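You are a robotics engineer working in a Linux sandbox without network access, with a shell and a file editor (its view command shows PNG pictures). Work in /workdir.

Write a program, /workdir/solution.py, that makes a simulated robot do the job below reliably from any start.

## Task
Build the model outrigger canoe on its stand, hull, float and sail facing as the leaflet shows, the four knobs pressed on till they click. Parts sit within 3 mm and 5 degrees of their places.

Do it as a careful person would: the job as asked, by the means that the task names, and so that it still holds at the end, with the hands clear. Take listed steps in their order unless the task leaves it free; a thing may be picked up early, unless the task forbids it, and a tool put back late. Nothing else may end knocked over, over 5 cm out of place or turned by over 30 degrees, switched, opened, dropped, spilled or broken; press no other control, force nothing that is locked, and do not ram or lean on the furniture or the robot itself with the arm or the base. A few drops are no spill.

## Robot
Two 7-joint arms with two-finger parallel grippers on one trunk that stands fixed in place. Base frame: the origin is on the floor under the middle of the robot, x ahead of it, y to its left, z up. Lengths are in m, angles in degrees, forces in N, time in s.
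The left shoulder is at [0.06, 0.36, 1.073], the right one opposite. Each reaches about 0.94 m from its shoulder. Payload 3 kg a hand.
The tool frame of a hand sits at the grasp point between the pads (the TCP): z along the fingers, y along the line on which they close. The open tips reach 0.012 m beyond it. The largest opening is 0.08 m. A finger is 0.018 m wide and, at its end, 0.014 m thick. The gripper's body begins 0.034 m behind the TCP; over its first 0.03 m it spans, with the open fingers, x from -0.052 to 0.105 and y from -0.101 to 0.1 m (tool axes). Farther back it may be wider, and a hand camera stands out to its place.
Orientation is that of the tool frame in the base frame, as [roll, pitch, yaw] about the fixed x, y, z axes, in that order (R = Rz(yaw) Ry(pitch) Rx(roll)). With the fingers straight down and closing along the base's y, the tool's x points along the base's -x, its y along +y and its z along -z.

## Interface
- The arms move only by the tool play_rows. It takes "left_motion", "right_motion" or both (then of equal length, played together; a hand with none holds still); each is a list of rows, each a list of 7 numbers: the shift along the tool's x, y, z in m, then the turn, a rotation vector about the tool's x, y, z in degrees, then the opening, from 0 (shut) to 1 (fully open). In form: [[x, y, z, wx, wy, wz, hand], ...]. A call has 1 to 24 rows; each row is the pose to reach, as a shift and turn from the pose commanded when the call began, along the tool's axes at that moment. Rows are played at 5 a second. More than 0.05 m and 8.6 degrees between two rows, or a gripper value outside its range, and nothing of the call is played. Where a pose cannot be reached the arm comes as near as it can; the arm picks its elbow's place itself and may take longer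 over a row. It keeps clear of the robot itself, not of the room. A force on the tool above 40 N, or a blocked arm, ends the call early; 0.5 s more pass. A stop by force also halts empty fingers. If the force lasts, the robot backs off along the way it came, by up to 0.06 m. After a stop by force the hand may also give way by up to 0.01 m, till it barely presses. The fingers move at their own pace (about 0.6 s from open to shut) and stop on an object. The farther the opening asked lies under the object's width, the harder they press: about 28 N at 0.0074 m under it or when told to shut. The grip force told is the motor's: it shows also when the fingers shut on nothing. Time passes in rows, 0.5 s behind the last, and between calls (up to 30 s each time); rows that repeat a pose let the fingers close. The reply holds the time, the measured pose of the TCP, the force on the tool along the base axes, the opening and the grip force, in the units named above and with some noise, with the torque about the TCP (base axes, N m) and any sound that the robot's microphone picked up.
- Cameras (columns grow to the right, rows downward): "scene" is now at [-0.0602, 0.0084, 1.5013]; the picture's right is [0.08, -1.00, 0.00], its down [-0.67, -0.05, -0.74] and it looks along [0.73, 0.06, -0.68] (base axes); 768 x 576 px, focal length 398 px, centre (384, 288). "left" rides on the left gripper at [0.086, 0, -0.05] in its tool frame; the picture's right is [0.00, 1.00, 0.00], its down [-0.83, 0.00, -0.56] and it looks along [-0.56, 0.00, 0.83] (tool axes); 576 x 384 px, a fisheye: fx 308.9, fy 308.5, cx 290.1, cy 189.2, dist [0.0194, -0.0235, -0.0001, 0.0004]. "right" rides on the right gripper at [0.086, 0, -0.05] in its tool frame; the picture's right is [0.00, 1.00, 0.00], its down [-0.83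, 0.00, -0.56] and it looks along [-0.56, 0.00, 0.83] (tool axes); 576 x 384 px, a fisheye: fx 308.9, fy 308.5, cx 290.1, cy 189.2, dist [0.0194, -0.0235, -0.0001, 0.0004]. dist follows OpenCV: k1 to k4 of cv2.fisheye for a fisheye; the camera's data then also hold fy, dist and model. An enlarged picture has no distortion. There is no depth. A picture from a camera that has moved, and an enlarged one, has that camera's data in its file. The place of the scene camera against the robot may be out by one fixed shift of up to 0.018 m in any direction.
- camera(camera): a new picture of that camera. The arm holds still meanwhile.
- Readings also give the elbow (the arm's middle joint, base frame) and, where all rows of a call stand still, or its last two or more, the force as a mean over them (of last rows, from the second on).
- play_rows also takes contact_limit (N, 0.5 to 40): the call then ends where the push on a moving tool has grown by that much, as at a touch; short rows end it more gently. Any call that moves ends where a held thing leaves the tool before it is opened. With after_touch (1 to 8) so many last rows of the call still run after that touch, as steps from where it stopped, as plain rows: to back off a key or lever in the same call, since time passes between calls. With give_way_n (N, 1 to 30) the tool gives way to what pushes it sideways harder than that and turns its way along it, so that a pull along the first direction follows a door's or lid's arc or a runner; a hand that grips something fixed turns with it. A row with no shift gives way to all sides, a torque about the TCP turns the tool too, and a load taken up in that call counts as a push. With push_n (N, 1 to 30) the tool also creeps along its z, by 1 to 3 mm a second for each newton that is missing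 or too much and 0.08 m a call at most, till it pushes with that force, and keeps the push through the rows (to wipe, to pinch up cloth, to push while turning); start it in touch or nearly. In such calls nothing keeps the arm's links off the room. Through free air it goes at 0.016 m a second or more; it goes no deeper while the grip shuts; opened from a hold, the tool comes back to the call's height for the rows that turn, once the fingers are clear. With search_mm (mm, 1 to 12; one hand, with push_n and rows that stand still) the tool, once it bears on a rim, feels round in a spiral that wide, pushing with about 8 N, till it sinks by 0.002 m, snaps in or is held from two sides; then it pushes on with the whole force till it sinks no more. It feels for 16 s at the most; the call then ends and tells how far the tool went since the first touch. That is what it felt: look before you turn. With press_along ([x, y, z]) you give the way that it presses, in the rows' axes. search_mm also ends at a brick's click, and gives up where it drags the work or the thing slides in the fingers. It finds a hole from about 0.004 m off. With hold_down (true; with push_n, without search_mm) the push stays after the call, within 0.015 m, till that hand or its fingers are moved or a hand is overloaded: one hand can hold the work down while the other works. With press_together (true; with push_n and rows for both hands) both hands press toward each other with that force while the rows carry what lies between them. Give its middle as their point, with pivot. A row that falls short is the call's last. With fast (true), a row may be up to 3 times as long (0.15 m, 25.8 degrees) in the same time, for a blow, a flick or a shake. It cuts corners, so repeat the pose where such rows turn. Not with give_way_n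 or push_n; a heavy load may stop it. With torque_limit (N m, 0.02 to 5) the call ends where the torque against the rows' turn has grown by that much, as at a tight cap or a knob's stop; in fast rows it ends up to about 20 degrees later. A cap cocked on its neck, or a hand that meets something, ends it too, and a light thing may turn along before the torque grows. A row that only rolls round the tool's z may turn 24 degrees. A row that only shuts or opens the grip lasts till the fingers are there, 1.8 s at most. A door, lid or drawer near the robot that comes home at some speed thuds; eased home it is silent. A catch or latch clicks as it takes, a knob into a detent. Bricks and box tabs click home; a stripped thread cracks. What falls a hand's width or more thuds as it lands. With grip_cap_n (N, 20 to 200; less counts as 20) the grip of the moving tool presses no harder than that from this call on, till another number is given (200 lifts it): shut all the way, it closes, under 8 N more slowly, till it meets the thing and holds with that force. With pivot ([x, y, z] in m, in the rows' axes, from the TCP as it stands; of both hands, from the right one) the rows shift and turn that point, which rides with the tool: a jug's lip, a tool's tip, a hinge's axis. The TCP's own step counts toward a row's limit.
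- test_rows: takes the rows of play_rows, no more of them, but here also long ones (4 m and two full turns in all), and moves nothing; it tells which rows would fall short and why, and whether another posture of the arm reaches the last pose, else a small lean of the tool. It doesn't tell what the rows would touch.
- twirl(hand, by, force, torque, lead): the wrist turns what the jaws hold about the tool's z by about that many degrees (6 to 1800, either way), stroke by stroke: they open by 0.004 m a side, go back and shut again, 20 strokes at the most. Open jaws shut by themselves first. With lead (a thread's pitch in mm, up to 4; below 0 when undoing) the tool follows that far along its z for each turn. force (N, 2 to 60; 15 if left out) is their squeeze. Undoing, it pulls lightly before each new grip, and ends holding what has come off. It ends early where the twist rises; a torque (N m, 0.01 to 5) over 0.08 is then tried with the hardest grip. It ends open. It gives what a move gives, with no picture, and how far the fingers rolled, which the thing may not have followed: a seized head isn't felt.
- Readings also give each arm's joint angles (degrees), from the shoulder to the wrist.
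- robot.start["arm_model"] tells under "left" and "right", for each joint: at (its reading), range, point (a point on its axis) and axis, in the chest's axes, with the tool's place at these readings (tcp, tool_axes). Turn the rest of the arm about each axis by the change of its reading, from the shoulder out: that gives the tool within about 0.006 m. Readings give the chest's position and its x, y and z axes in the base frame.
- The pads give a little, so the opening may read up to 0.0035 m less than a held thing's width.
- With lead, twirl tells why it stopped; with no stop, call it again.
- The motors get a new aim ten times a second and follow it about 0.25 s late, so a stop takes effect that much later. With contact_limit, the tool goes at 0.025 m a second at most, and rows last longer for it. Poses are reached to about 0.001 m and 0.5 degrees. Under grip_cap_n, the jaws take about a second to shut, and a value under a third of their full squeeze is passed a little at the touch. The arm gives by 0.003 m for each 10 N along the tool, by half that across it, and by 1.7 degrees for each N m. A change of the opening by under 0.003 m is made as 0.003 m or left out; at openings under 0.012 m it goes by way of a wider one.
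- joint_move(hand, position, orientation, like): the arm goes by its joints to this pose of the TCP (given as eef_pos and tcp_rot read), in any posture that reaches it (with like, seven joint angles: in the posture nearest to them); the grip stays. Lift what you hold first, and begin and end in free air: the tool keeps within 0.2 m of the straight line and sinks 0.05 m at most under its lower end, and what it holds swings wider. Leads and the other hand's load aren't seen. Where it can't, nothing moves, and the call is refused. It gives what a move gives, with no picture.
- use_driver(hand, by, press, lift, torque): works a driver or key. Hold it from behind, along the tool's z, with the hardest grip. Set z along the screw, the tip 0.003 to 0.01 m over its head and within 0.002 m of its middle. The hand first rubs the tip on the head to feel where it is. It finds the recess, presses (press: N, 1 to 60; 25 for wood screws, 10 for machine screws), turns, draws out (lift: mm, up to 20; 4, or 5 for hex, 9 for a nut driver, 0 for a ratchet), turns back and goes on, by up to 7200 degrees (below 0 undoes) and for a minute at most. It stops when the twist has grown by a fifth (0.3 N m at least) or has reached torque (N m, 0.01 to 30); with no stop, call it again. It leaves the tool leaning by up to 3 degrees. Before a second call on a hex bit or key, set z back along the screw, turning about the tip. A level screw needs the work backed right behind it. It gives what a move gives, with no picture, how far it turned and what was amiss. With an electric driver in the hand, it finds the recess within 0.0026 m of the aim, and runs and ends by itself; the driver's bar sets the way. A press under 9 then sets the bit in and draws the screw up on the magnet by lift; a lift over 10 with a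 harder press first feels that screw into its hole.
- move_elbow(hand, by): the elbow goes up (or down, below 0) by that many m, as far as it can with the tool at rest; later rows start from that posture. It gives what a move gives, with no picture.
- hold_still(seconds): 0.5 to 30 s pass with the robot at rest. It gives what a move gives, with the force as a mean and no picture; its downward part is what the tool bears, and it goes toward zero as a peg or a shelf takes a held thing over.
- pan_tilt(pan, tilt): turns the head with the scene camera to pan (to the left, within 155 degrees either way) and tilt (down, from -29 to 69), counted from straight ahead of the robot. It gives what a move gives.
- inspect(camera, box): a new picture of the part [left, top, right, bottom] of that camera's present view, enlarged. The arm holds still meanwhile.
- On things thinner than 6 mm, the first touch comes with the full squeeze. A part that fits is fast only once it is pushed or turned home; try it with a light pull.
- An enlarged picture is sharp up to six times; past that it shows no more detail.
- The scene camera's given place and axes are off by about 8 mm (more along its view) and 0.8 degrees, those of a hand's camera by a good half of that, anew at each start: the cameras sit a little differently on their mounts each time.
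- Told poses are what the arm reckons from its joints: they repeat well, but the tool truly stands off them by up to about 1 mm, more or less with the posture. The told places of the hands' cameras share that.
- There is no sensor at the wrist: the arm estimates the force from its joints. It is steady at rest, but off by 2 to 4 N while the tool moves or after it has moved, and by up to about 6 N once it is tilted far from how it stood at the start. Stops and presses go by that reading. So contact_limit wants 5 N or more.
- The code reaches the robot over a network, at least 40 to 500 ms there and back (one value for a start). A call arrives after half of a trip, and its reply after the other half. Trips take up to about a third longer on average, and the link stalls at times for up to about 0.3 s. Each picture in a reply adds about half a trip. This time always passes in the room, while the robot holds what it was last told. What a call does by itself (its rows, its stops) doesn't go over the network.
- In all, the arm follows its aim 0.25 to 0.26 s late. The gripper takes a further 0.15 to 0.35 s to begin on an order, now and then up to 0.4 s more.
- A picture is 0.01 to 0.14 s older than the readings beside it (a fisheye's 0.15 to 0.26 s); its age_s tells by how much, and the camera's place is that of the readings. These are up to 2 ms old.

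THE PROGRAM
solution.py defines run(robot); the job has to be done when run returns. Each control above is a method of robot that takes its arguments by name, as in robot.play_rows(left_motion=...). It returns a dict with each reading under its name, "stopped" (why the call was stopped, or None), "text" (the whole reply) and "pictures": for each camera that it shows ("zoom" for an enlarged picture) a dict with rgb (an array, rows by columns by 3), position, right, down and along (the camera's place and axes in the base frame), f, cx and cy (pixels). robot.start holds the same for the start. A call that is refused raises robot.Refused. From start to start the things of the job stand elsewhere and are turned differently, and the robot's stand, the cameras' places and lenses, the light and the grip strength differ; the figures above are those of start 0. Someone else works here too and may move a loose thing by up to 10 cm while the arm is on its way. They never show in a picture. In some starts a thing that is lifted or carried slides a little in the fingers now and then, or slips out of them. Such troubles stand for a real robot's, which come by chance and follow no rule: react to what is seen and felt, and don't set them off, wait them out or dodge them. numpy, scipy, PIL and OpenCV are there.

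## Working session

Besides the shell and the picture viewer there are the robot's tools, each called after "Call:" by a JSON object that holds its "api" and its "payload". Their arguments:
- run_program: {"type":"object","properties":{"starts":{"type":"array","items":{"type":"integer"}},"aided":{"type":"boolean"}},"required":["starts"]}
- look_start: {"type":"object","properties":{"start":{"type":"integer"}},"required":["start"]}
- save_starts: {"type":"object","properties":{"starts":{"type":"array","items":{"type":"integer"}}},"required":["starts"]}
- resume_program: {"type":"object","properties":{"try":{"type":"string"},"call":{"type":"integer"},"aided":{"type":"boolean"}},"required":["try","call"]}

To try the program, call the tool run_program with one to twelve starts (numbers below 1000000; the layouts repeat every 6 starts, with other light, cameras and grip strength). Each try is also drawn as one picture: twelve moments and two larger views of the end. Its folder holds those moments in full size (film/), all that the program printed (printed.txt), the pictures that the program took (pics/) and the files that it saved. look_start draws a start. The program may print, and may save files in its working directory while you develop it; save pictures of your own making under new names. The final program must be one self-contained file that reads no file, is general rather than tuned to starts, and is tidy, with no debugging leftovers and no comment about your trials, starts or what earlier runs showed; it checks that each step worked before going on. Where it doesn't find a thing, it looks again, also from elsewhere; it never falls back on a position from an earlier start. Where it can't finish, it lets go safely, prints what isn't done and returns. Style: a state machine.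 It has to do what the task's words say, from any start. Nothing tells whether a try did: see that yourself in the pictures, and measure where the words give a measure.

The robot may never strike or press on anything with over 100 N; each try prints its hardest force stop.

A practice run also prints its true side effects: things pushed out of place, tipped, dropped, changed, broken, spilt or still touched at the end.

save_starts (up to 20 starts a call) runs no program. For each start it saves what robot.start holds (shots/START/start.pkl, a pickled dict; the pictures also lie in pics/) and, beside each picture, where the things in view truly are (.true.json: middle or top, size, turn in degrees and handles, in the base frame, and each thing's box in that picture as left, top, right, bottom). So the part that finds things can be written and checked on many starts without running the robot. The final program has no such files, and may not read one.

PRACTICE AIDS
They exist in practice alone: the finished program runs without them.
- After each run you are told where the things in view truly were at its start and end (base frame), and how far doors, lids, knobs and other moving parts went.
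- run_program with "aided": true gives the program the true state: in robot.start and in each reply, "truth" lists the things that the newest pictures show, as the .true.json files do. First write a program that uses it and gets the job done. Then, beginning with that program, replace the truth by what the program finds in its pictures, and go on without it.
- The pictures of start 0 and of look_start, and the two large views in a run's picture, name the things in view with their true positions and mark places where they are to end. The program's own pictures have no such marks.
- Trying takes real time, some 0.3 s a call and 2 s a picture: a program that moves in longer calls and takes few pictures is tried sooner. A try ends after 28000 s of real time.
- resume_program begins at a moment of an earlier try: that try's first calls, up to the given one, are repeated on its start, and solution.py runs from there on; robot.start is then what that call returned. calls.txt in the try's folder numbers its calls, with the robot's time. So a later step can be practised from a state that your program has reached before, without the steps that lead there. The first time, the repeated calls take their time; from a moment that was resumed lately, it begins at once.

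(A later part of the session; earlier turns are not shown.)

View /workdir/pics/all6.png

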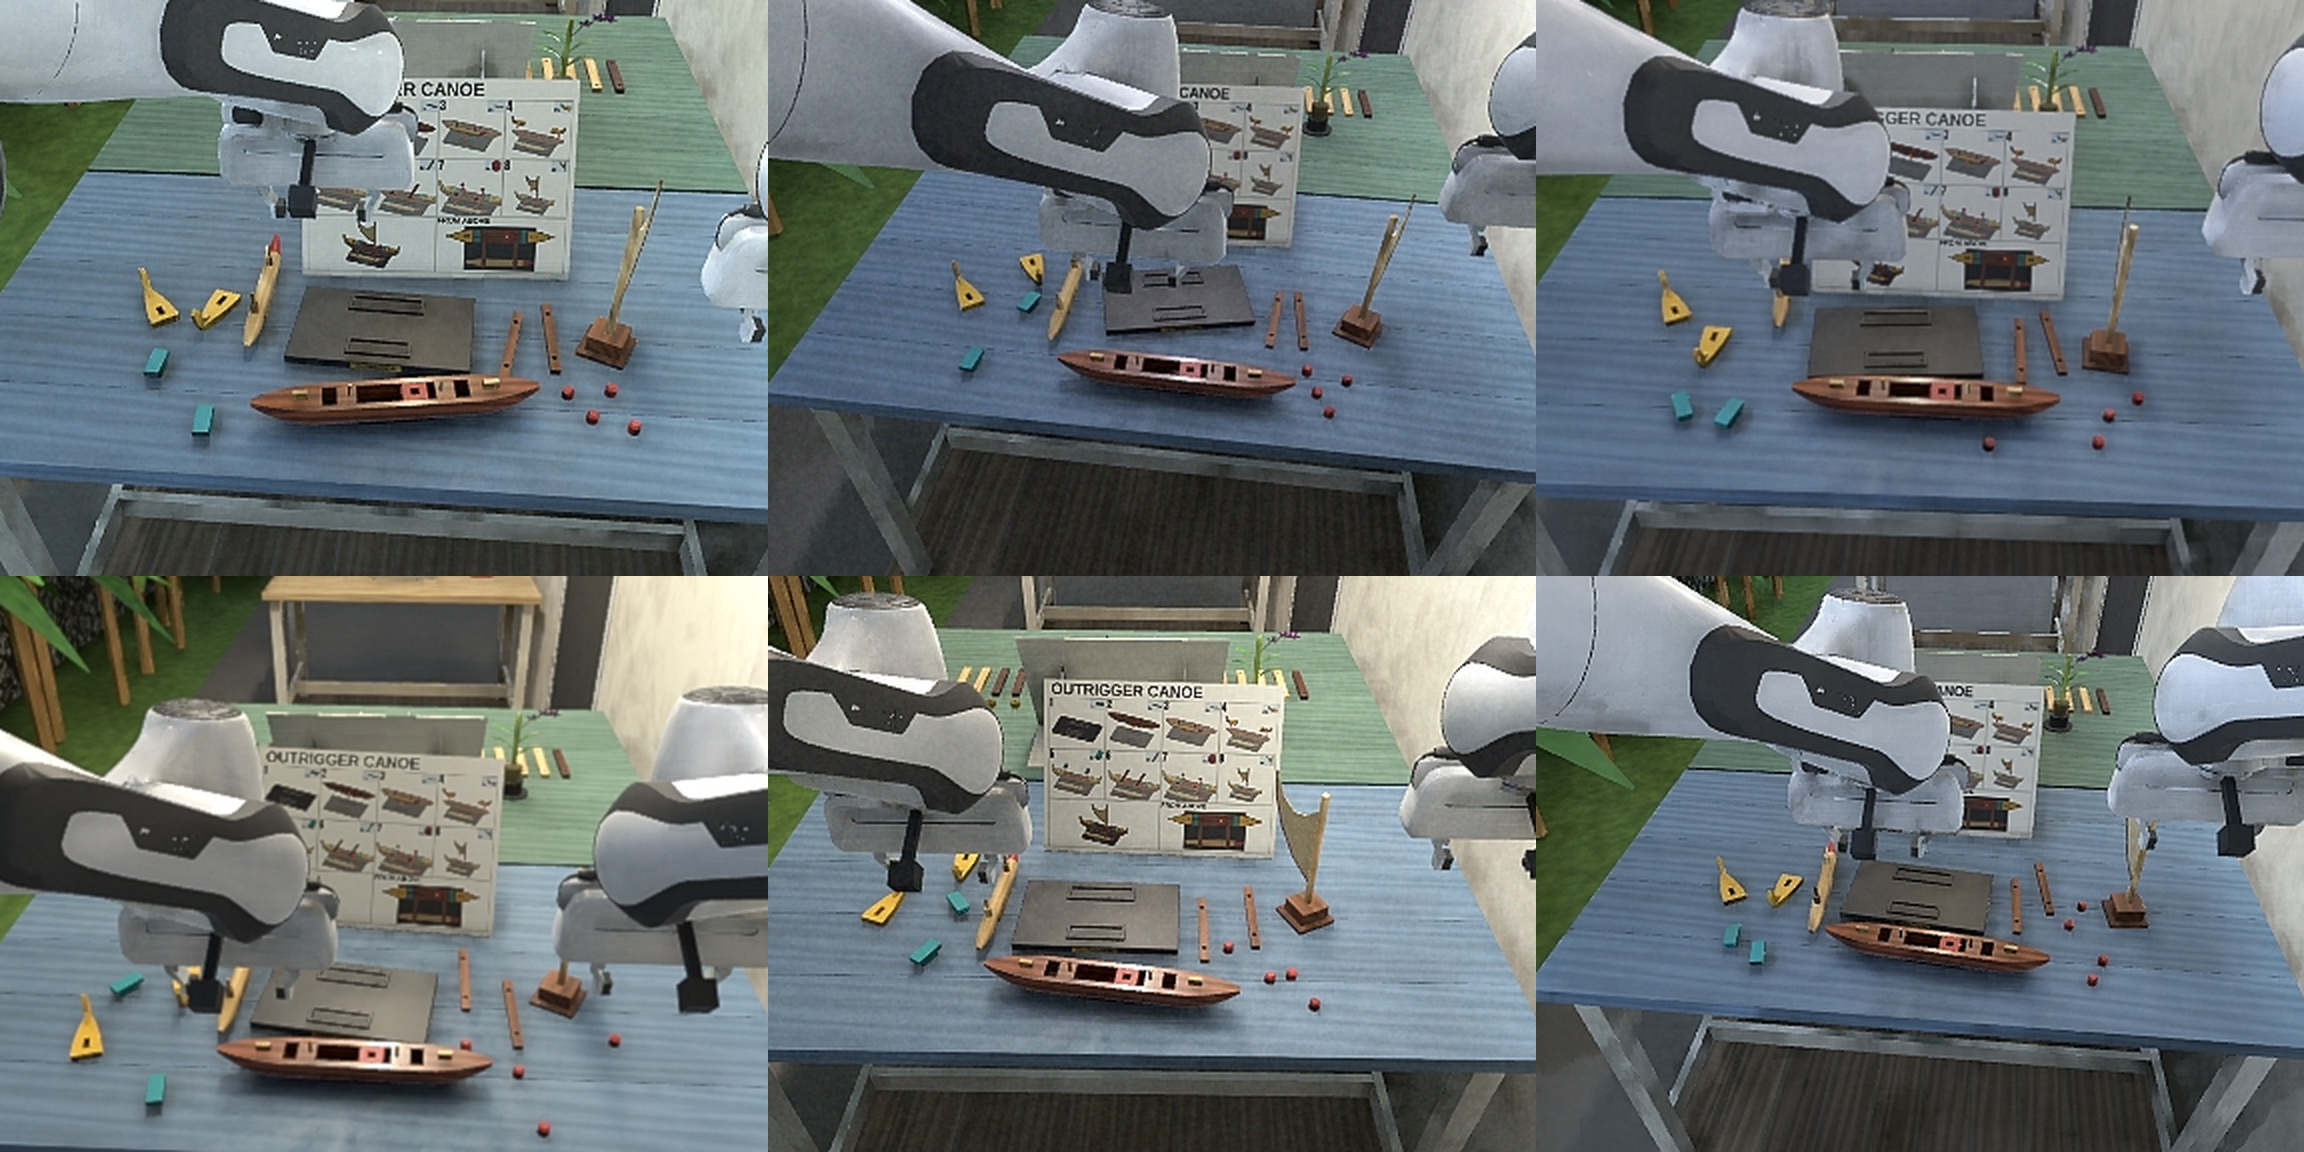

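```bash
mkdir -p /workdir/dev && cd /workdir && cat > dev/base.py <<'EOF'
import numpy as np, pickle, time
from scipy.spatial.transform import Rotation as Rot
import cv2
from PIL import Image

def Rof(rpy): return Rot.from_euler('xyz', rpy, degrees=True).as_matrix()
def down(yaw=0, pitch=0):
    # fingers down; yaw about base z; pitch>0 leans fingertips to the camera side's opposite
    return Rot.from_euler('z', yaw, degrees=True).as_matrix() @ np.diag([-1.,1,-1]) @ Rot.from_euler('y', pitch, degrees=True).as_matrix()

class Bot:
    def __init__(s, robot):
        s.r=robot; s.last=robot.start
        s.cmd={h:(np.array(s.last[h+'_eef_pos']), Rof(s.last[h+'_tcp_rot'])) for h in ('left','right')}
        s.grip={h:min(1,s.last[h+'_grip_width']/0.08) for h in ('left','right')}
        s.shots=[]
    def pose(s,h): return np.array(s.last[h+'_eef_pos']), Rof(s.last[h+'_tcp_rot'])
    def move(s,h,p,R=None,g=None,step=0.04,**kw):
        p0,R0=s.pose(h)
        if R is None: R=R0
        if g is not None: s.grip[h]=g
        d=R0.T@(np.array(p)-p0); w=Rot.from_matrix(R0.T@R).as_rotvec(degrees=True)
        n=int(max(1,np.ceil(np.linalg.norm(d)/step),np.ceil(np.linalg.norm(w)/8.0)))
        if n>23:
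            f=22/n
            s.move(h,p0+f*(np.array(p)-p0),R0@Rot.from_rotvec(w*f,degrees=True).as_matrix(),g,step,**kw)
            return s.move(h,p,R,g,step,**kw)
        rows=[[*(d*(i+1)/n),*(w*(i+1)/n),s.grip[h]] for i in range(n)]
        rows=[[float(x) for x in r] for r in rows]
        s.last=s.r.play_rows(**{h+'_motion':rows},**kw)
        p1,R1=s.pose(h)
        print(h,'->',np.round(p,4),'got',p1,s.last[h+'_tcp_rot'],s.last['stopped'],s.last[h+'_ft_force'],s.last[h+'_grip_width'],s.last['time_s'],list(s.last.get('pictures',{})))
        return s.last
    def keep(s,name,rep,cam):
        pic=dict(rep['pictures'][cam]); pic['truth']=rep.get('truth'); pic['name']=name
        pic['read']={k:v for k,v in s.last.items() if k not in('pictures','truth')}
        s.shots.append(pic); Image.fromarray(pic['rgb']).save(name+'.png')
        pickle.dump(pic,open(name+'.pkl','wb'))
        return pic
    def cam(s,c,name): return s.keep(name,s.r.camera(camera=c),c)
    def zoom(s,c,box,name): return s.keep(name,s.r.inspect(camera=c,box=[int(round(b)) for b in box]),'zoom')

def project(pic,P):
    P=np.atleast_2d(P)-pic['position']
    x,y,z=P@pic['right'],P@pic['down'],P@pic['along']
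    if pic.get('model')=='fisheye':
        r=np.hypot(x,y)+1e-12; t=np.arctan2(r,z); k=pic['dist']
        td=t*(1+k[0]*t**2+k[1]*t**4+k[2]*t**6+k[3]*t**8)
        return np.c_[pic['cx']+pic['f']*td*x/r, pic['cy']+pic['fy']*td*y/r]
    return np.c_[pic['cx']+pic['f']*x/z, pic['cy']+pic.get('fy',pic['f'])*y/z]
EOF
cat dev/base.py > solution.py; cat >> solution.py <<'EOF'

def run(robot):
    b=Bot(robot)
    print(robot.start.get('truth'))
    r=b.move('left',[0.45,0.55,1.1],down())
    print(r['text']); print([k for k in r])
    b.move('right',[0.45,-0.5,1.1],down())
    sc=b.cam('scene','scene')
    def z(P,w,name):
        u,v=project(sc,P)[0]
        p=b.zoom('scene',[u-w/2,v-w*3/8,u+w/2,v+w*3/8],name)
        print(name,{k:(v if k!='rgb' else v.shape) for k,v in p.items() if k not in('truth','read')})
    z([1.0,0.025,0.87],160,'leaf')
    z([0.72,0.08,0.76],160,'mid')
    z([0.78,0.36,0.76],128,'lft')
    z([0.75,-0.2,0.80],160,'rgt')
    z([0.75,0.1,0.80],320,'all')
    # hand camera close to the leaflet
    b.move('left',[0.6,0.1,1.05],down(0,-25))
    b.move('left',[0.78,0.03,0.95],down(0,-35))
    p=b.cam('left','hl')
    z=b.zoom('left',[144,96,432,288],'hlz')
    print({k:(v if k!='rgb' else v.shape) for k,v in z.items() if k not in('truth','read')})
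EOF
```

```text
(no output)
```

Call:
{"api": "run_program", "payload": {"starts": [0], "aided": true}}

```text
start 0: the program ran to its end; ended at 18 s after 12 calls; force stops 1, the hardest at 54 N; side effects: none; picture: runs/003_start0/film.png
truly, at the start (base frame, m): canoe stand middle [0.804, 0.092, 0.751], turned -93.0 degrees; canoe hull middle [0.643, 0.061, 0.772], turned -81.0 degrees; outrigger float middle [0.865, 0.28, 0.772], turned 0.0 degrees; canoe sail middle [0.852, -0.254, 0.859], turned 155.0 degrees; deck cover middle [0.826, 0.35, 0.763], turned 163.0 degrees; canoe seat middle [0.606, 0.308, 0.749], turned -85.0 degrees; cross boom middle [0.788, -0.093, 0.745], turned -10.0 degrees; deck cover middle [0.842, 0.444, 0.763], turned 35.0 degrees; canoe seat middle [0.707, 0.4, 0.749], turned -92.0 degrees; cross boom middle [0.809, -0.151, 0.745], turned 2.0 degrees; boom knob middle [0.655, -0.194, 0.747], turned 160.0 degrees; boom knob middle [0.641, -0.245, 0.747], turned 145.0 degrees; boom knob middle [0.697, -0.166, 0.747], turned 165.0 degrees; boom knob middle [0.706, -0.224, 0.747], turned 162.0 degrees; mast holder middle [0.796, -0.229, 0.756], turned 155.0 degrees; leaflet middle [1.037, 0.025, 0.873], turned -88.0 degrees
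truly, at the end (base frame, m): canoe stand middle [0.804, 0.092, 0.751], turned -93.0 degrees; canoe hull middle [0.643, 0.061, 0.772], turned -81.0 degrees; outrigger float middle [0.865, 0.28, 0.772], turned 0.0 degrees; canoe sail middle [0.852, -0.254, 0.859], turned 155.0 degrees; deck cover middle [0.826, 0.35, 0.763], turned 163.0 degrees; canoe seat middle [0.606, 0.308, 0.749], turned -85.0 degrees; cross boom middle [0.788, -0.093, 0.745], turned -10.0 degrees; deck cover middle [0.842, 0.444, 0.763], turned 35.0 degrees; canoe seat middle [0.707, 0.4, 0.749], turned -92.0 degrees; cross boom middle [0.809, -0.151, 0.745], turned 2.0 degrees; boom knob middle [0.655, -0.194, 0.747], turned 160.0 degrees; boom knob middle [0.641, -0.245, 0.747], turned 145.0 degrees; boom knob middle [0.697, -0.166, 0.747], turned 165.0 degrees; boom knob middle [0.706, -0.224, 0.747], turned 162.0 degrees; leaflet middle [1.037, 0.025, 0.873], turned -88.0 degrees; mast holder middle [0.796, -0.229, 0.756], turned 155.0 degrees
_joint angles', 'left_elbow', 'right_eef_pos', 'right_tcp_rot', 'right_ft_force', 'right_torque', 'right_grip_width', 'right_grip_force', 'right_joint angles', 'right_elbow', "left joints allow a turn about the tool's z of", 'chest position', 'chest axes', 'head pan, tilt', 'truth', 'pictures']
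right -> [ 0.45 -0.5   1.1 ] got [ 0.4525 -0.4791  1.0946] [179.7, -0.3, -178.9] stopped in row 5 (right hand): the force on the tool passed its limit at 54 N (the readings are from after the stop); the commanded pose is now the measured one [-1.3, 5.8, -2.3] 0.0801 5.9 []
leaf {'position': array([-0.0601,  0.0086,  1.5013]), 'right': array([ 8.020e-02, -9.968e-01,  1.000e-04]), 'down': array([-0.6743, -0.0543, -0.7365]), 'along': array([ 0.7341,  0.059 , -0.6765]), 'f': 1911.2, 'cx': 273.6, 'cy': 686.4, 'age_s': 0.039, 'rgb': (576, 768, 3), 'name': 'leaf'}
mid {'position': array([-0.0601,  0.0086,  1.5013]), 'right': array([ 8.020e-02, -9.968e-01,  1.000e-04]), 'down': array([-0.6743, -0.0543, -0.7365]), 'along': array([ 0.7341,  0.059 , -0.6765]), 'f': 1911.2, 'cx': 398.4, 'cy': 259.2, 'age_s': 0.03, 'rgb': (576, 768, 3), 'name': 'mid'}
lft {'position': array([-0.0601,  0.0086,  1.5013]), 'right': array([ 8.020e-02, -9.968e-01,  1.000e-04]), 'down': array([-0.6743, -0.0543, -0.7365]), 'along': array([ 0.7341,  0.059 , -0.6765]), 'f': 2389.0, 'cx': 978.0, 'cy': 372.0, 'age_s': 0.051, 'rgb': (576, 768, 3), 'name': 'lft'}
rgt {'position': array([-0.0601,  0.0086,  1.5013]), 'right': array([ 8.020e-02, -9.968e-01,  1.000e-04]), 'down': array([-0.6743, -0.0543, -0.7365]), 'along': array([ 0.7341,  0.059 , -0.6765]), 'f': 1911.2, 'cx': -110.4, 'cy': 321.6, 'age_s': 0.035, 'rgb': (576, 768, 3), 'name': 'rgt'}
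all {'position': array([-0.0601,  0.0086,  1.5013]), 'right': array([ 8.020e-02, -9.968e-01,  1.000e-04]), 'down': array([-0.6743, -0.0543, -0.7365]), 'along': array([ 0.7341,  0.059 , -0.6765]), 'f': 955.6, 'cx': 408.0, 'cy': 319.2, 'age_s': 0.033, 'rgb': (576, 768, 3), 'name': 'all'}
left -> [0.6  0.1  1.05] got [0.5988 0.1006 1.0505] [-179.9, 25.1, 179.8] None [0.6, -0.4, 1.8] 0.0801 14.2 []
left -> [0.78 0.03 0.95] got [0.7806 0.0308 0.9494] [179.9, 35.0, 179.9] None [-0.2, -1.1, 0.0] 0.0801 17.2 []
{'position': array([0.6811, 0.0324, 0.9414]), 'right': array([0.0018, 1.    , 0.0015]), 'down': array([ 0.3557, -0.0021,  0.9346]), 'along': array([ 0.9346, -0.0011, -0.3557]), 'f': 553.1, 'cx': 292.6, 'cy': 281.7, 'age_s': 0.22, 'rgb': (576, 576, 3), 'name': 'hlz'}
```

```bash
cd /workdir; ls -R runs/003_start0; head -c 3000 runs/003_start0/printed.txt | tail -c 1500; cat runs/003_start0/calls.txt; grep -n "allow" runs/003_start0/printed.txt | head -3
```

```text
runs/003_start0:
all.pkl
all.png
calls.txt
film
film.png
hl.pkl
hl.png
hlz.pkl
hlz.png
leaf.pkl
leaf.png
lft.pkl
lft.png
mid.pkl
mid.png
pics
printed.txt
rgt.pkl
rgt.png
scene.pkl
scene.png
solution.py

runs/003_start0/film:
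00_0s.png
01_0s.png
02_6s.png
03_6s.png
04_6s.png
05_6s.png
06_6s.png
07_14s.png
08_14s.png
09_14s.png
10_18s.png
11_18s.png

runs/003_start0/pics:
000_left.json
000_left.png
000_right.json
000_right.png
000_scene.json
000_scene.png
004_scene.json
004_scene.png
005_zoom.json
005_zoom.png
006_zoom.json
006_zoom.png
007_zoom.json
007_zoom.png
008_zoom.json
008_zoom.png
009_zoom.json
009_zoom.png
013_left.json
013_left.png
014_zoom.json
014_zoom.png
 'yaw': 160.0, 'tilt': 0, 'foot_top_z': [0.74, 0.755]}, {'name': 'boom knob', 'centre': [0.641, -0.245, 0.747], 'size': [0.016, 0.016, 0.015], 'yaw': 145.0, 'tilt': 0, 'foot_top_z': [0.74, 0.755]}, {'name': 'boom knob', 'centre': [0.697, -0.166, 0.747], 'size': [0.016, 0.016, 0.015], 'yaw': 165.0, 'tilt': 0, 'foot_top_z': [0.74, 0.755]}, {'name': 'boom knob', 'centre': [0.706, -0.224, 0.747], 'size': [0.016, 0.016, 0.015], 'yaw': 162.0, 'tilt': 0, 'foot_top_z': [0.74, 0.755]}, {'name': 'mast holder', 'centre': [0.796, -0.229, 0.756], 'size': [0.07, 0.07, 0.033], 'yaw': 155.0, 'tilt': 0, 'foot_top_z': [0.74, 0.773]}, {'name': 'leaflet', 'centre': [1.037, 0.025, 0.873], 'size': [0.42, 0.193, 0.265], 'yaw': -88.0, 'tilt': 0, 'foot_top_z': [0.74, 1.005]}]
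left -> [0.45 0.55 1.1 ] got [0.4504 0.5488 1.1002] [-180.0, 0.0, 180.0] None [0.3, -0.3, 0.4] 0.0801 3.9 []
time_s: 3.9
left_eef_pos: [0.4504, 0.5488, 1.1002]
left_tcp_rot: [-180.0, 0.0, 180.0]
left_ft_force: [0.3, -0.3, 0.4]
left_torque: [0.08, 0.03, -0.1]
left_grip_width: 0.0801
left_grip_force: 0.1
left_joint angles: [-8.6, -21.9, -15.7, 136.3, -6.4, 65.0, -20.5]
left_elbow: [0.0129, 0.376, 1.396]
right_eef_pos: [0.4866, -0.3118, 1.0527]
right_tcp_rot: [180.0, 0.0, -180.0]
right_ft_force: [-0.8, -0.7, -1.2]
right_torque: [0.07, -0.06, -0.02]
right_grip_width: 0.0801
right_grip_force: 0.0
right_joint angles: [1.7, -19.3, 4.6, 142.0, 1.8, 57.3, 5.0]
right_elbow: [0.033, -0.354, 1.398]
left joints allow a turn about the tool's 1 3.9 s play_rows
2 5.9 s play_rows
3 6.2 s camera
4 6.9 s inspect
5 7.6 s inspect
6 8.3 s inspect
7 9.1 s inspect
8 9.8 s inspect
9 14.2 s play_rows
10 17.2 s play_rows
11 17.5 s camera
12 18.1 s inspect
20:left joints allow a turn about the tool's z of: [230.0, -150.0]
24:['stopped', 'text', 'time_s', 'left_eef_pos', 'left_tcp_rot', 'left_ft_force', 'left_torque', 'left_grip_width', 'left_grip_force', 'left_joint angles', 'left_elbow', 'right_eef_pos', 'right_tcp_rot', 'right_ft_force', 'right_torque', 'right_grip_width', 'right_grip_force', 'right_joint angles', 'right_elbow', "left joints allow a turn about the tool's z of", 'chest position', 'chest axes', 'head pan, tilt', 'truth', 'pictures']
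```

View /workdir/runs/003_start0/film.png

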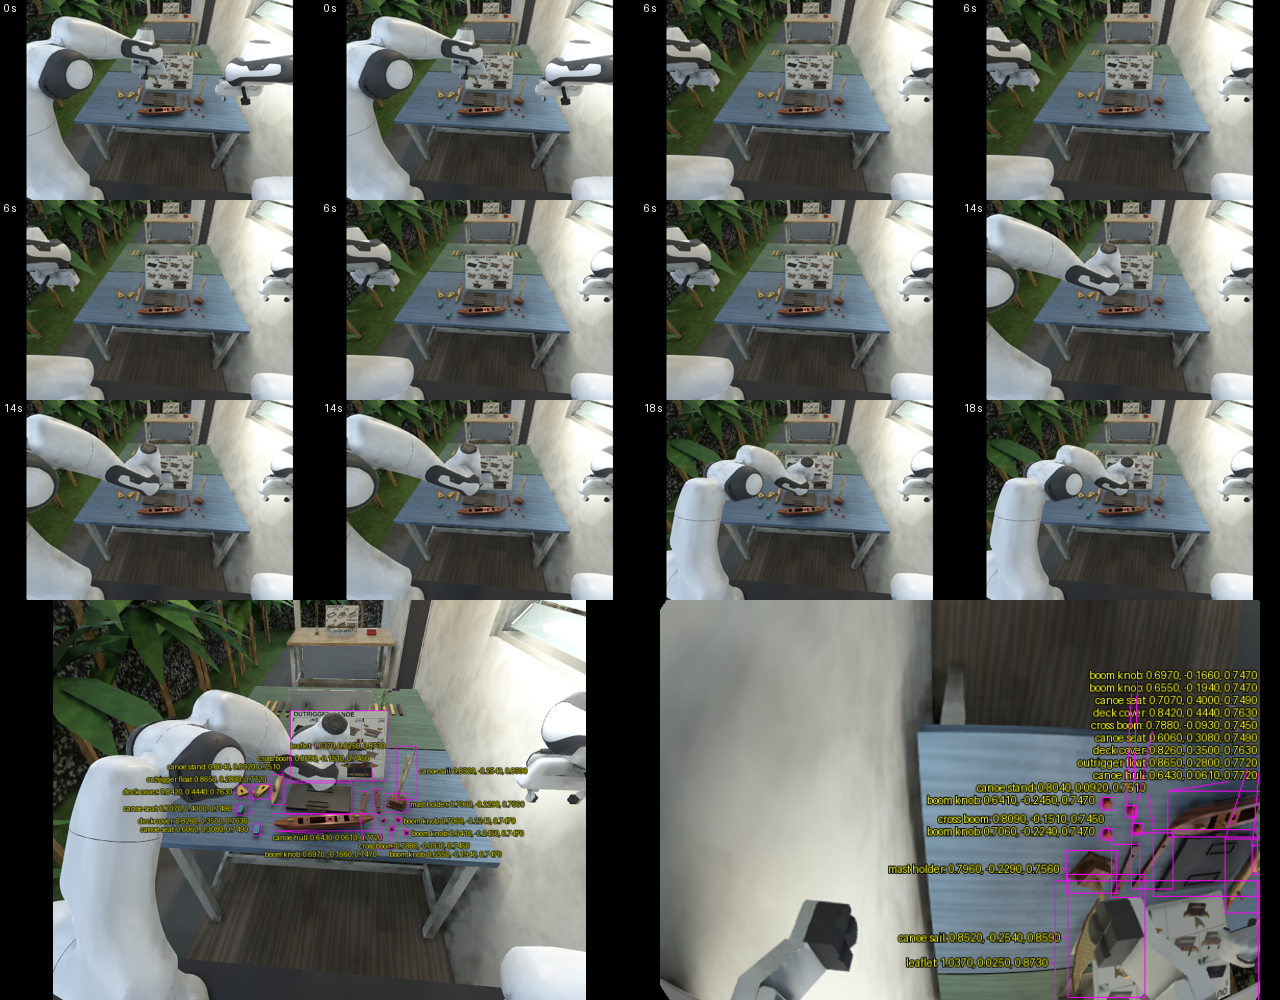

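View /workdir/runs/003_start0/leaf.png

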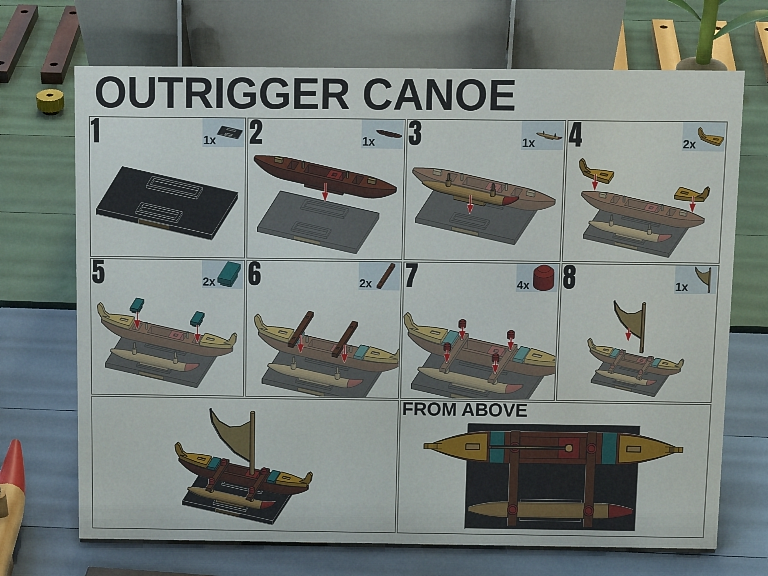

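View /workdir/runs/003_start0/mid.png

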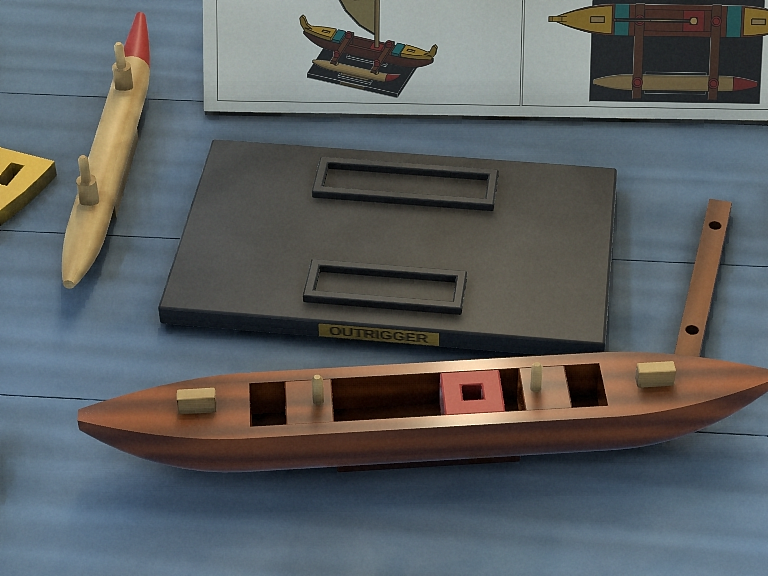

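View /workdir/runs/003_start0/lft.png

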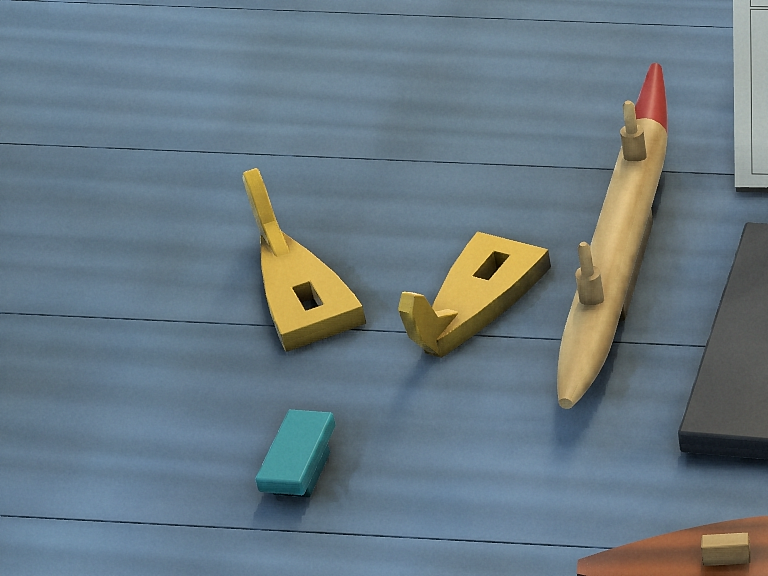

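View /workdir/runs/003_start0/rgt.png

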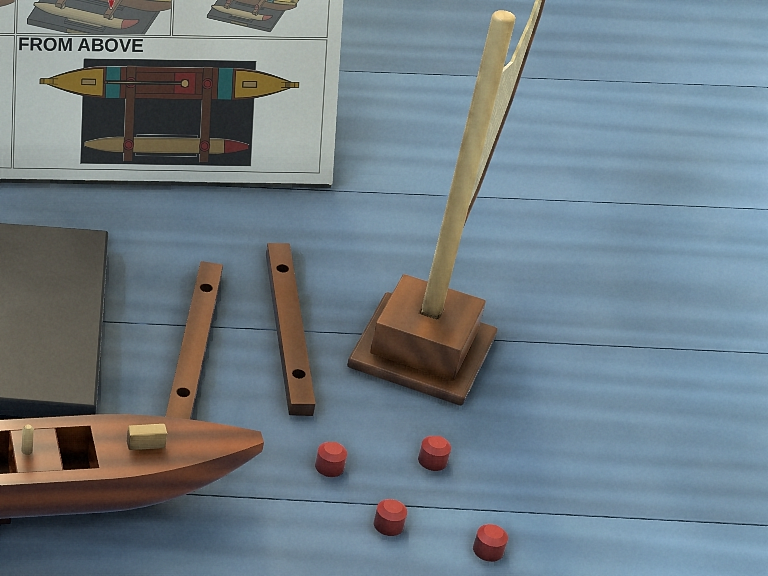

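View /workdir/runs/003_start0/hlz.png

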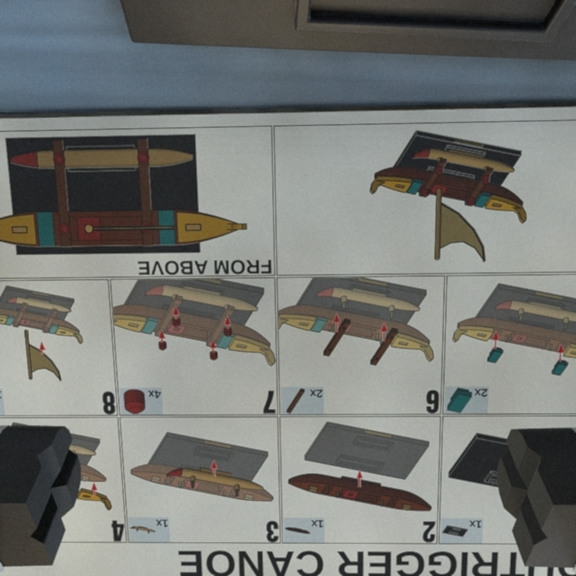

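```bash
cd /workdir && cat >> dev/base.py <<'EOF'

def tilted(az,tilt,flip=True):
    """fingers lean toward azimuth az by tilt; camera on the upper side if flip"""
    R=Rot.from_euler('z',az,degrees=True).as_matrix()@Rot.from_euler('y',-tilt,degrees=True).as_matrix()@np.diag([-1.,1,-1])
    return R@np.diag([-1.,-1,1]) if flip else R
def rpy(R): return [float(x) for x in Rot.from_matrix(R).as_euler('xyz',degrees=True)]
def jm(b,h,p,R,like=None):
    kw={} if like is None else {'like':[float(x) for x in like]}
    try:
        b.last=b.r.joint_move(hand=h,position=[float(x) for x in p],orientation=rpy(R),**kw)
        print('jm',h,np.round(p,3),b.last[h+'_eef_pos'],b.last[h+'_tcp_rot'],b.last[h+'_joint angles'],b.last['stopped'],b.last['time_s'])
        return True
    except b.r.Refused as e:
        print('refused',h,p,e); return False
def zoomat(b,c,P,w,name,asp=0.75):
    pic=b.r.camera(camera=c)['pictures'][c]
    u,v=project(pic,P)[0]; H,W=pic['rgb'].shape[:2]
    h=w*asp
    u=np.clip(u,w/2,W-w/2); v=np.clip(v,h/2,H-h/2)
    return b.zoom(c,[u-w/2,v-h/2,u+w/2,v+h/2],name)
EOF
cat dev/base.py > solution.py; cat >> solution.py <<'EOF'

def run(robot):
    b=Bot(robot)
    b.move('left',[0.45,0.45,1.1],down())
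    b.move('right',[0.45,-0.33,1.1],down())
    sc=b.cam('scene','scene')
    for i,(y,z) in enumerate([(0.1,0.92),(-0.07,0.92),(0.1,0.80),(-0.07,0.80)]):
        u,v=project(sc,[0.96+(z-0.78)*0.45,y+0.01,z])[0]
        b.zoom('scene',[u-40,v-30,u+40,v+30],'leaf%d'%i)
    # gripper from several sides, seen by the scene camera
    r=robot.pan_tilt(pan=0,tilt=20); b.last=r
    P=np.array([0.62,0.05,1.15])
    for i,(yaw) in enumerate([0,90]):
        b.move('left',P,down(-yaw))
        zoomat(b,'scene',P+[0,0,0.08],240,'g%d'%i)
    b.move('left',P,down(0))
    # right hand camera looks at left gripper from the side
    R=tilted(90,50,False)
    jm(b,'right',[0.62,-0.2,1.2],R)
    b.cam('right','gr0'); zoomat(b,'right',P+[0,0,0.05],300,'gr1',1)
    b.move('left',P,down(-90))
    zoomat(b,'right',P+[0,0,0.05],300,'gr2',1)
    b.move('left',P,down(-90),g=0.2)
    b.move('left',P,down(-90),g=0.2)
    zoomat(b,'right',P+[0,0,0.02],160,'gr3',1)
    b.cam('left','self0')
    b.move('left',P,down(0),g=0.2)
    zoomat(b,'right',P+[0,0,0.02],160,'gr4',1)
    b.move('left',P,down(0),g=0)
    z=zoomat(b,'left',P,160,'self1',1)
    print({k:(v if k!='rgb' else v.shape) for k,v in z.items() if k not in('truth','read')})
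EOF
```

```text
(no output)
```

Call:
{"api": "run_program", "payload": {"starts": [0], "aided": true}}

```text
start 0: the program ran to its end; ended at 42 s after 33 calls; force stops 0; side effects: none; picture: runs/004_start0/film.png
truly, at the start (base frame, m): canoe stand middle [0.804, 0.092, 0.751], turned -93.0 degrees; canoe hull middle [0.643, 0.061, 0.772], turned -81.0 degrees; outrigger float middle [0.865, 0.28, 0.772], turned 0.0 degrees; canoe sail middle [0.852, -0.254, 0.859], turned 155.0 degrees; deck cover middle [0.826, 0.35, 0.763], turned 163.0 degrees; canoe seat middle [0.606, 0.308, 0.749], turned -85.0 degrees; cross boom middle [0.788, -0.093, 0.745], turned -10.0 degrees; deck cover middle [0.842, 0.444, 0.763], turned 35.0 degrees; canoe seat middle [0.707, 0.4, 0.749], turned -92.0 degrees; cross boom middle [0.809, -0.151, 0.745], turned 2.0 degrees; boom knob middle [0.655, -0.194, 0.747], turned 160.0 degrees; boom knob middle [0.641, -0.245, 0.747], turned 145.0 degrees; boom knob middle [0.697, -0.166, 0.747], turned 165.0 degrees; boom knob middle [0.706, -0.224, 0.747], turned 162.0 degrees; mast holder middle [0.796, -0.229, 0.756], turned 155.0 degrees; leaflet middle [1.037, 0.025, 0.873], turned -88.0 degrees
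truly, at the end (base frame, m): canoe stand middle [0.804, 0.092, 0.751], turned -93.0 degrees; canoe hull middle [0.643, 0.061, 0.772], turned -81.0 degrees; outrigger float middle [0.865, 0.28, 0.772], turned 0.0 degrees; canoe sail middle [0.852, -0.254, 0.859], turned 155.0 degrees; deck cover middle [0.826, 0.35, 0.763], turned 163.0 degrees; canoe seat middle [0.606, 0.308, 0.749], turned -85.0 degrees; cross boom middle [0.788, -0.093, 0.745], turned -10.0 degrees; deck cover middle [0.842, 0.444, 0.763], turned 35.0 degrees; canoe seat middle [0.707, 0.4, 0.749], turned -92.0 degrees; cross boom middle [0.809, -0.151, 0.745], turned 2.0 degrees; boom knob middle [0.655, -0.194, 0.747], turned 160.0 degrees; boom knob middle [0.641, -0.245, 0.747], turned 145.0 degrees; boom knob middle [0.697, -0.166, 0.747], turned 165.0 degrees; boom knob middle [0.706, -0.224, 0.747], turned 162.0 degrees
left -> [0.45 0.45 1.1 ] got [0.4494 0.4497 1.0997] [-179.9, 0.1, 180.0] None [2.0, -0.4, 0.2] 0.0801 2.7 []
right -> [ 0.45 -0.33  1.1 ] got [ 0.4497 -0.3299  1.0991] [179.9, 0.0, -180.0] None [0.5, 1.2, -1.3] 0.0801 3.9 []
left -> [0.62 0.05 1.15] got [0.6194 0.0495 1.1511] [179.9, -0.1, -179.9] None [0.9, -0.2, 1.3] 0.0801 12.1 []
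left -> [0.62 0.05 1.15] got [0.6212 0.0509 1.1491] [-179.9, -0.1, 89.6] None [-0.3, 0.6, 0.5] 0.0801 16.6 []
left -> [0.62 0.05 1.15] got [0.6193 0.0496 1.1507] [-180.0, 0.0, -179.6] None [0.4, 0.2, 0.4] 0.0801 21.0 []
jm right [ 0.62 -0.2   1.2 ] [0.6205, -0.1999, 1.1997] [179.9, 49.9, -90.0] [1.5, 0.3, 0.3, 107.7, 51.6, 77.3, -102.9] None 24.5
left -> [0.62 0.05 1.15] got [0.6196 0.0501 1.1496] [179.9, 0.3, 90.0] None [1.1, -0.6, -0.4] 0.0801 29.4 []
left -> [0.62 0.05 1.15] got [0.6207 0.0498 1.1496] [179.9, -0.2, 90.2] None [0.9, 0.3, 0.8] 0.0164 32.0 []
left -> [0.62 0.05 1.15] got [0.6194 0.0501 1.1499] [179.9, 0.3, 89.7] None [1.1, -0.4, 0.0] 0.0164 33.1 []
left -> [0.62 0.05 1.15] got [0.6196 0.0499 1.1503] [179.8, -0.2, -179.8] None [1.8, -0.4, 0.1] 0.0164 38.0 []
left -> [0.62 0.05 1.15] got [0.6207 0.0498 1.1506] [179.8, -0.2, -179.8] None [1.3, -0.8, 0.0] 0.0 40.6 []
{'position': array([0.5349, 0.051 , 1.2011]), 'right': array([-0.0027,  1.    ,  0.0034]), 'down': array([8.291e-01, 3.000e-04, 5.589e-01]), 'along': array([ 0.5589,  0.0044, -0.8291]), 'f': 904.1, 'cx': 302.9, 'cy': -102.4, 'age_s': 0.223, 'rgb': (576, 576, 3), 'name': 'self1'}
```

```bash
cd /workdir; cat > dev/mont.py <<'EOF'
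import sys
from PIL import Image
out=sys.argv[1]; cols=int(sys.argv[2]); fs=sys.argv[3:]
ims=[Image.open(f).convert('RGB') for f in fs]
w=max(i.width for i in ims); h=max(i.height for i in ims)
W=Image.new('RGB',(w*cols,h*((len(ims)+cols-1)//cols)))
for k,i in enumerate(ims): W.paste(i,((k%cols)*w,(k//cols)*h))
W.save(out)
EOF
R=runs/004_start0; python3 dev/mont.py pics/m.png 2 $R/leaf[0-3].png; python3 dev/mont.py pics/m2.png 3 $R/gr[1-4].png $R/self0.png $R/self1.png
```

```text
(no output)
```

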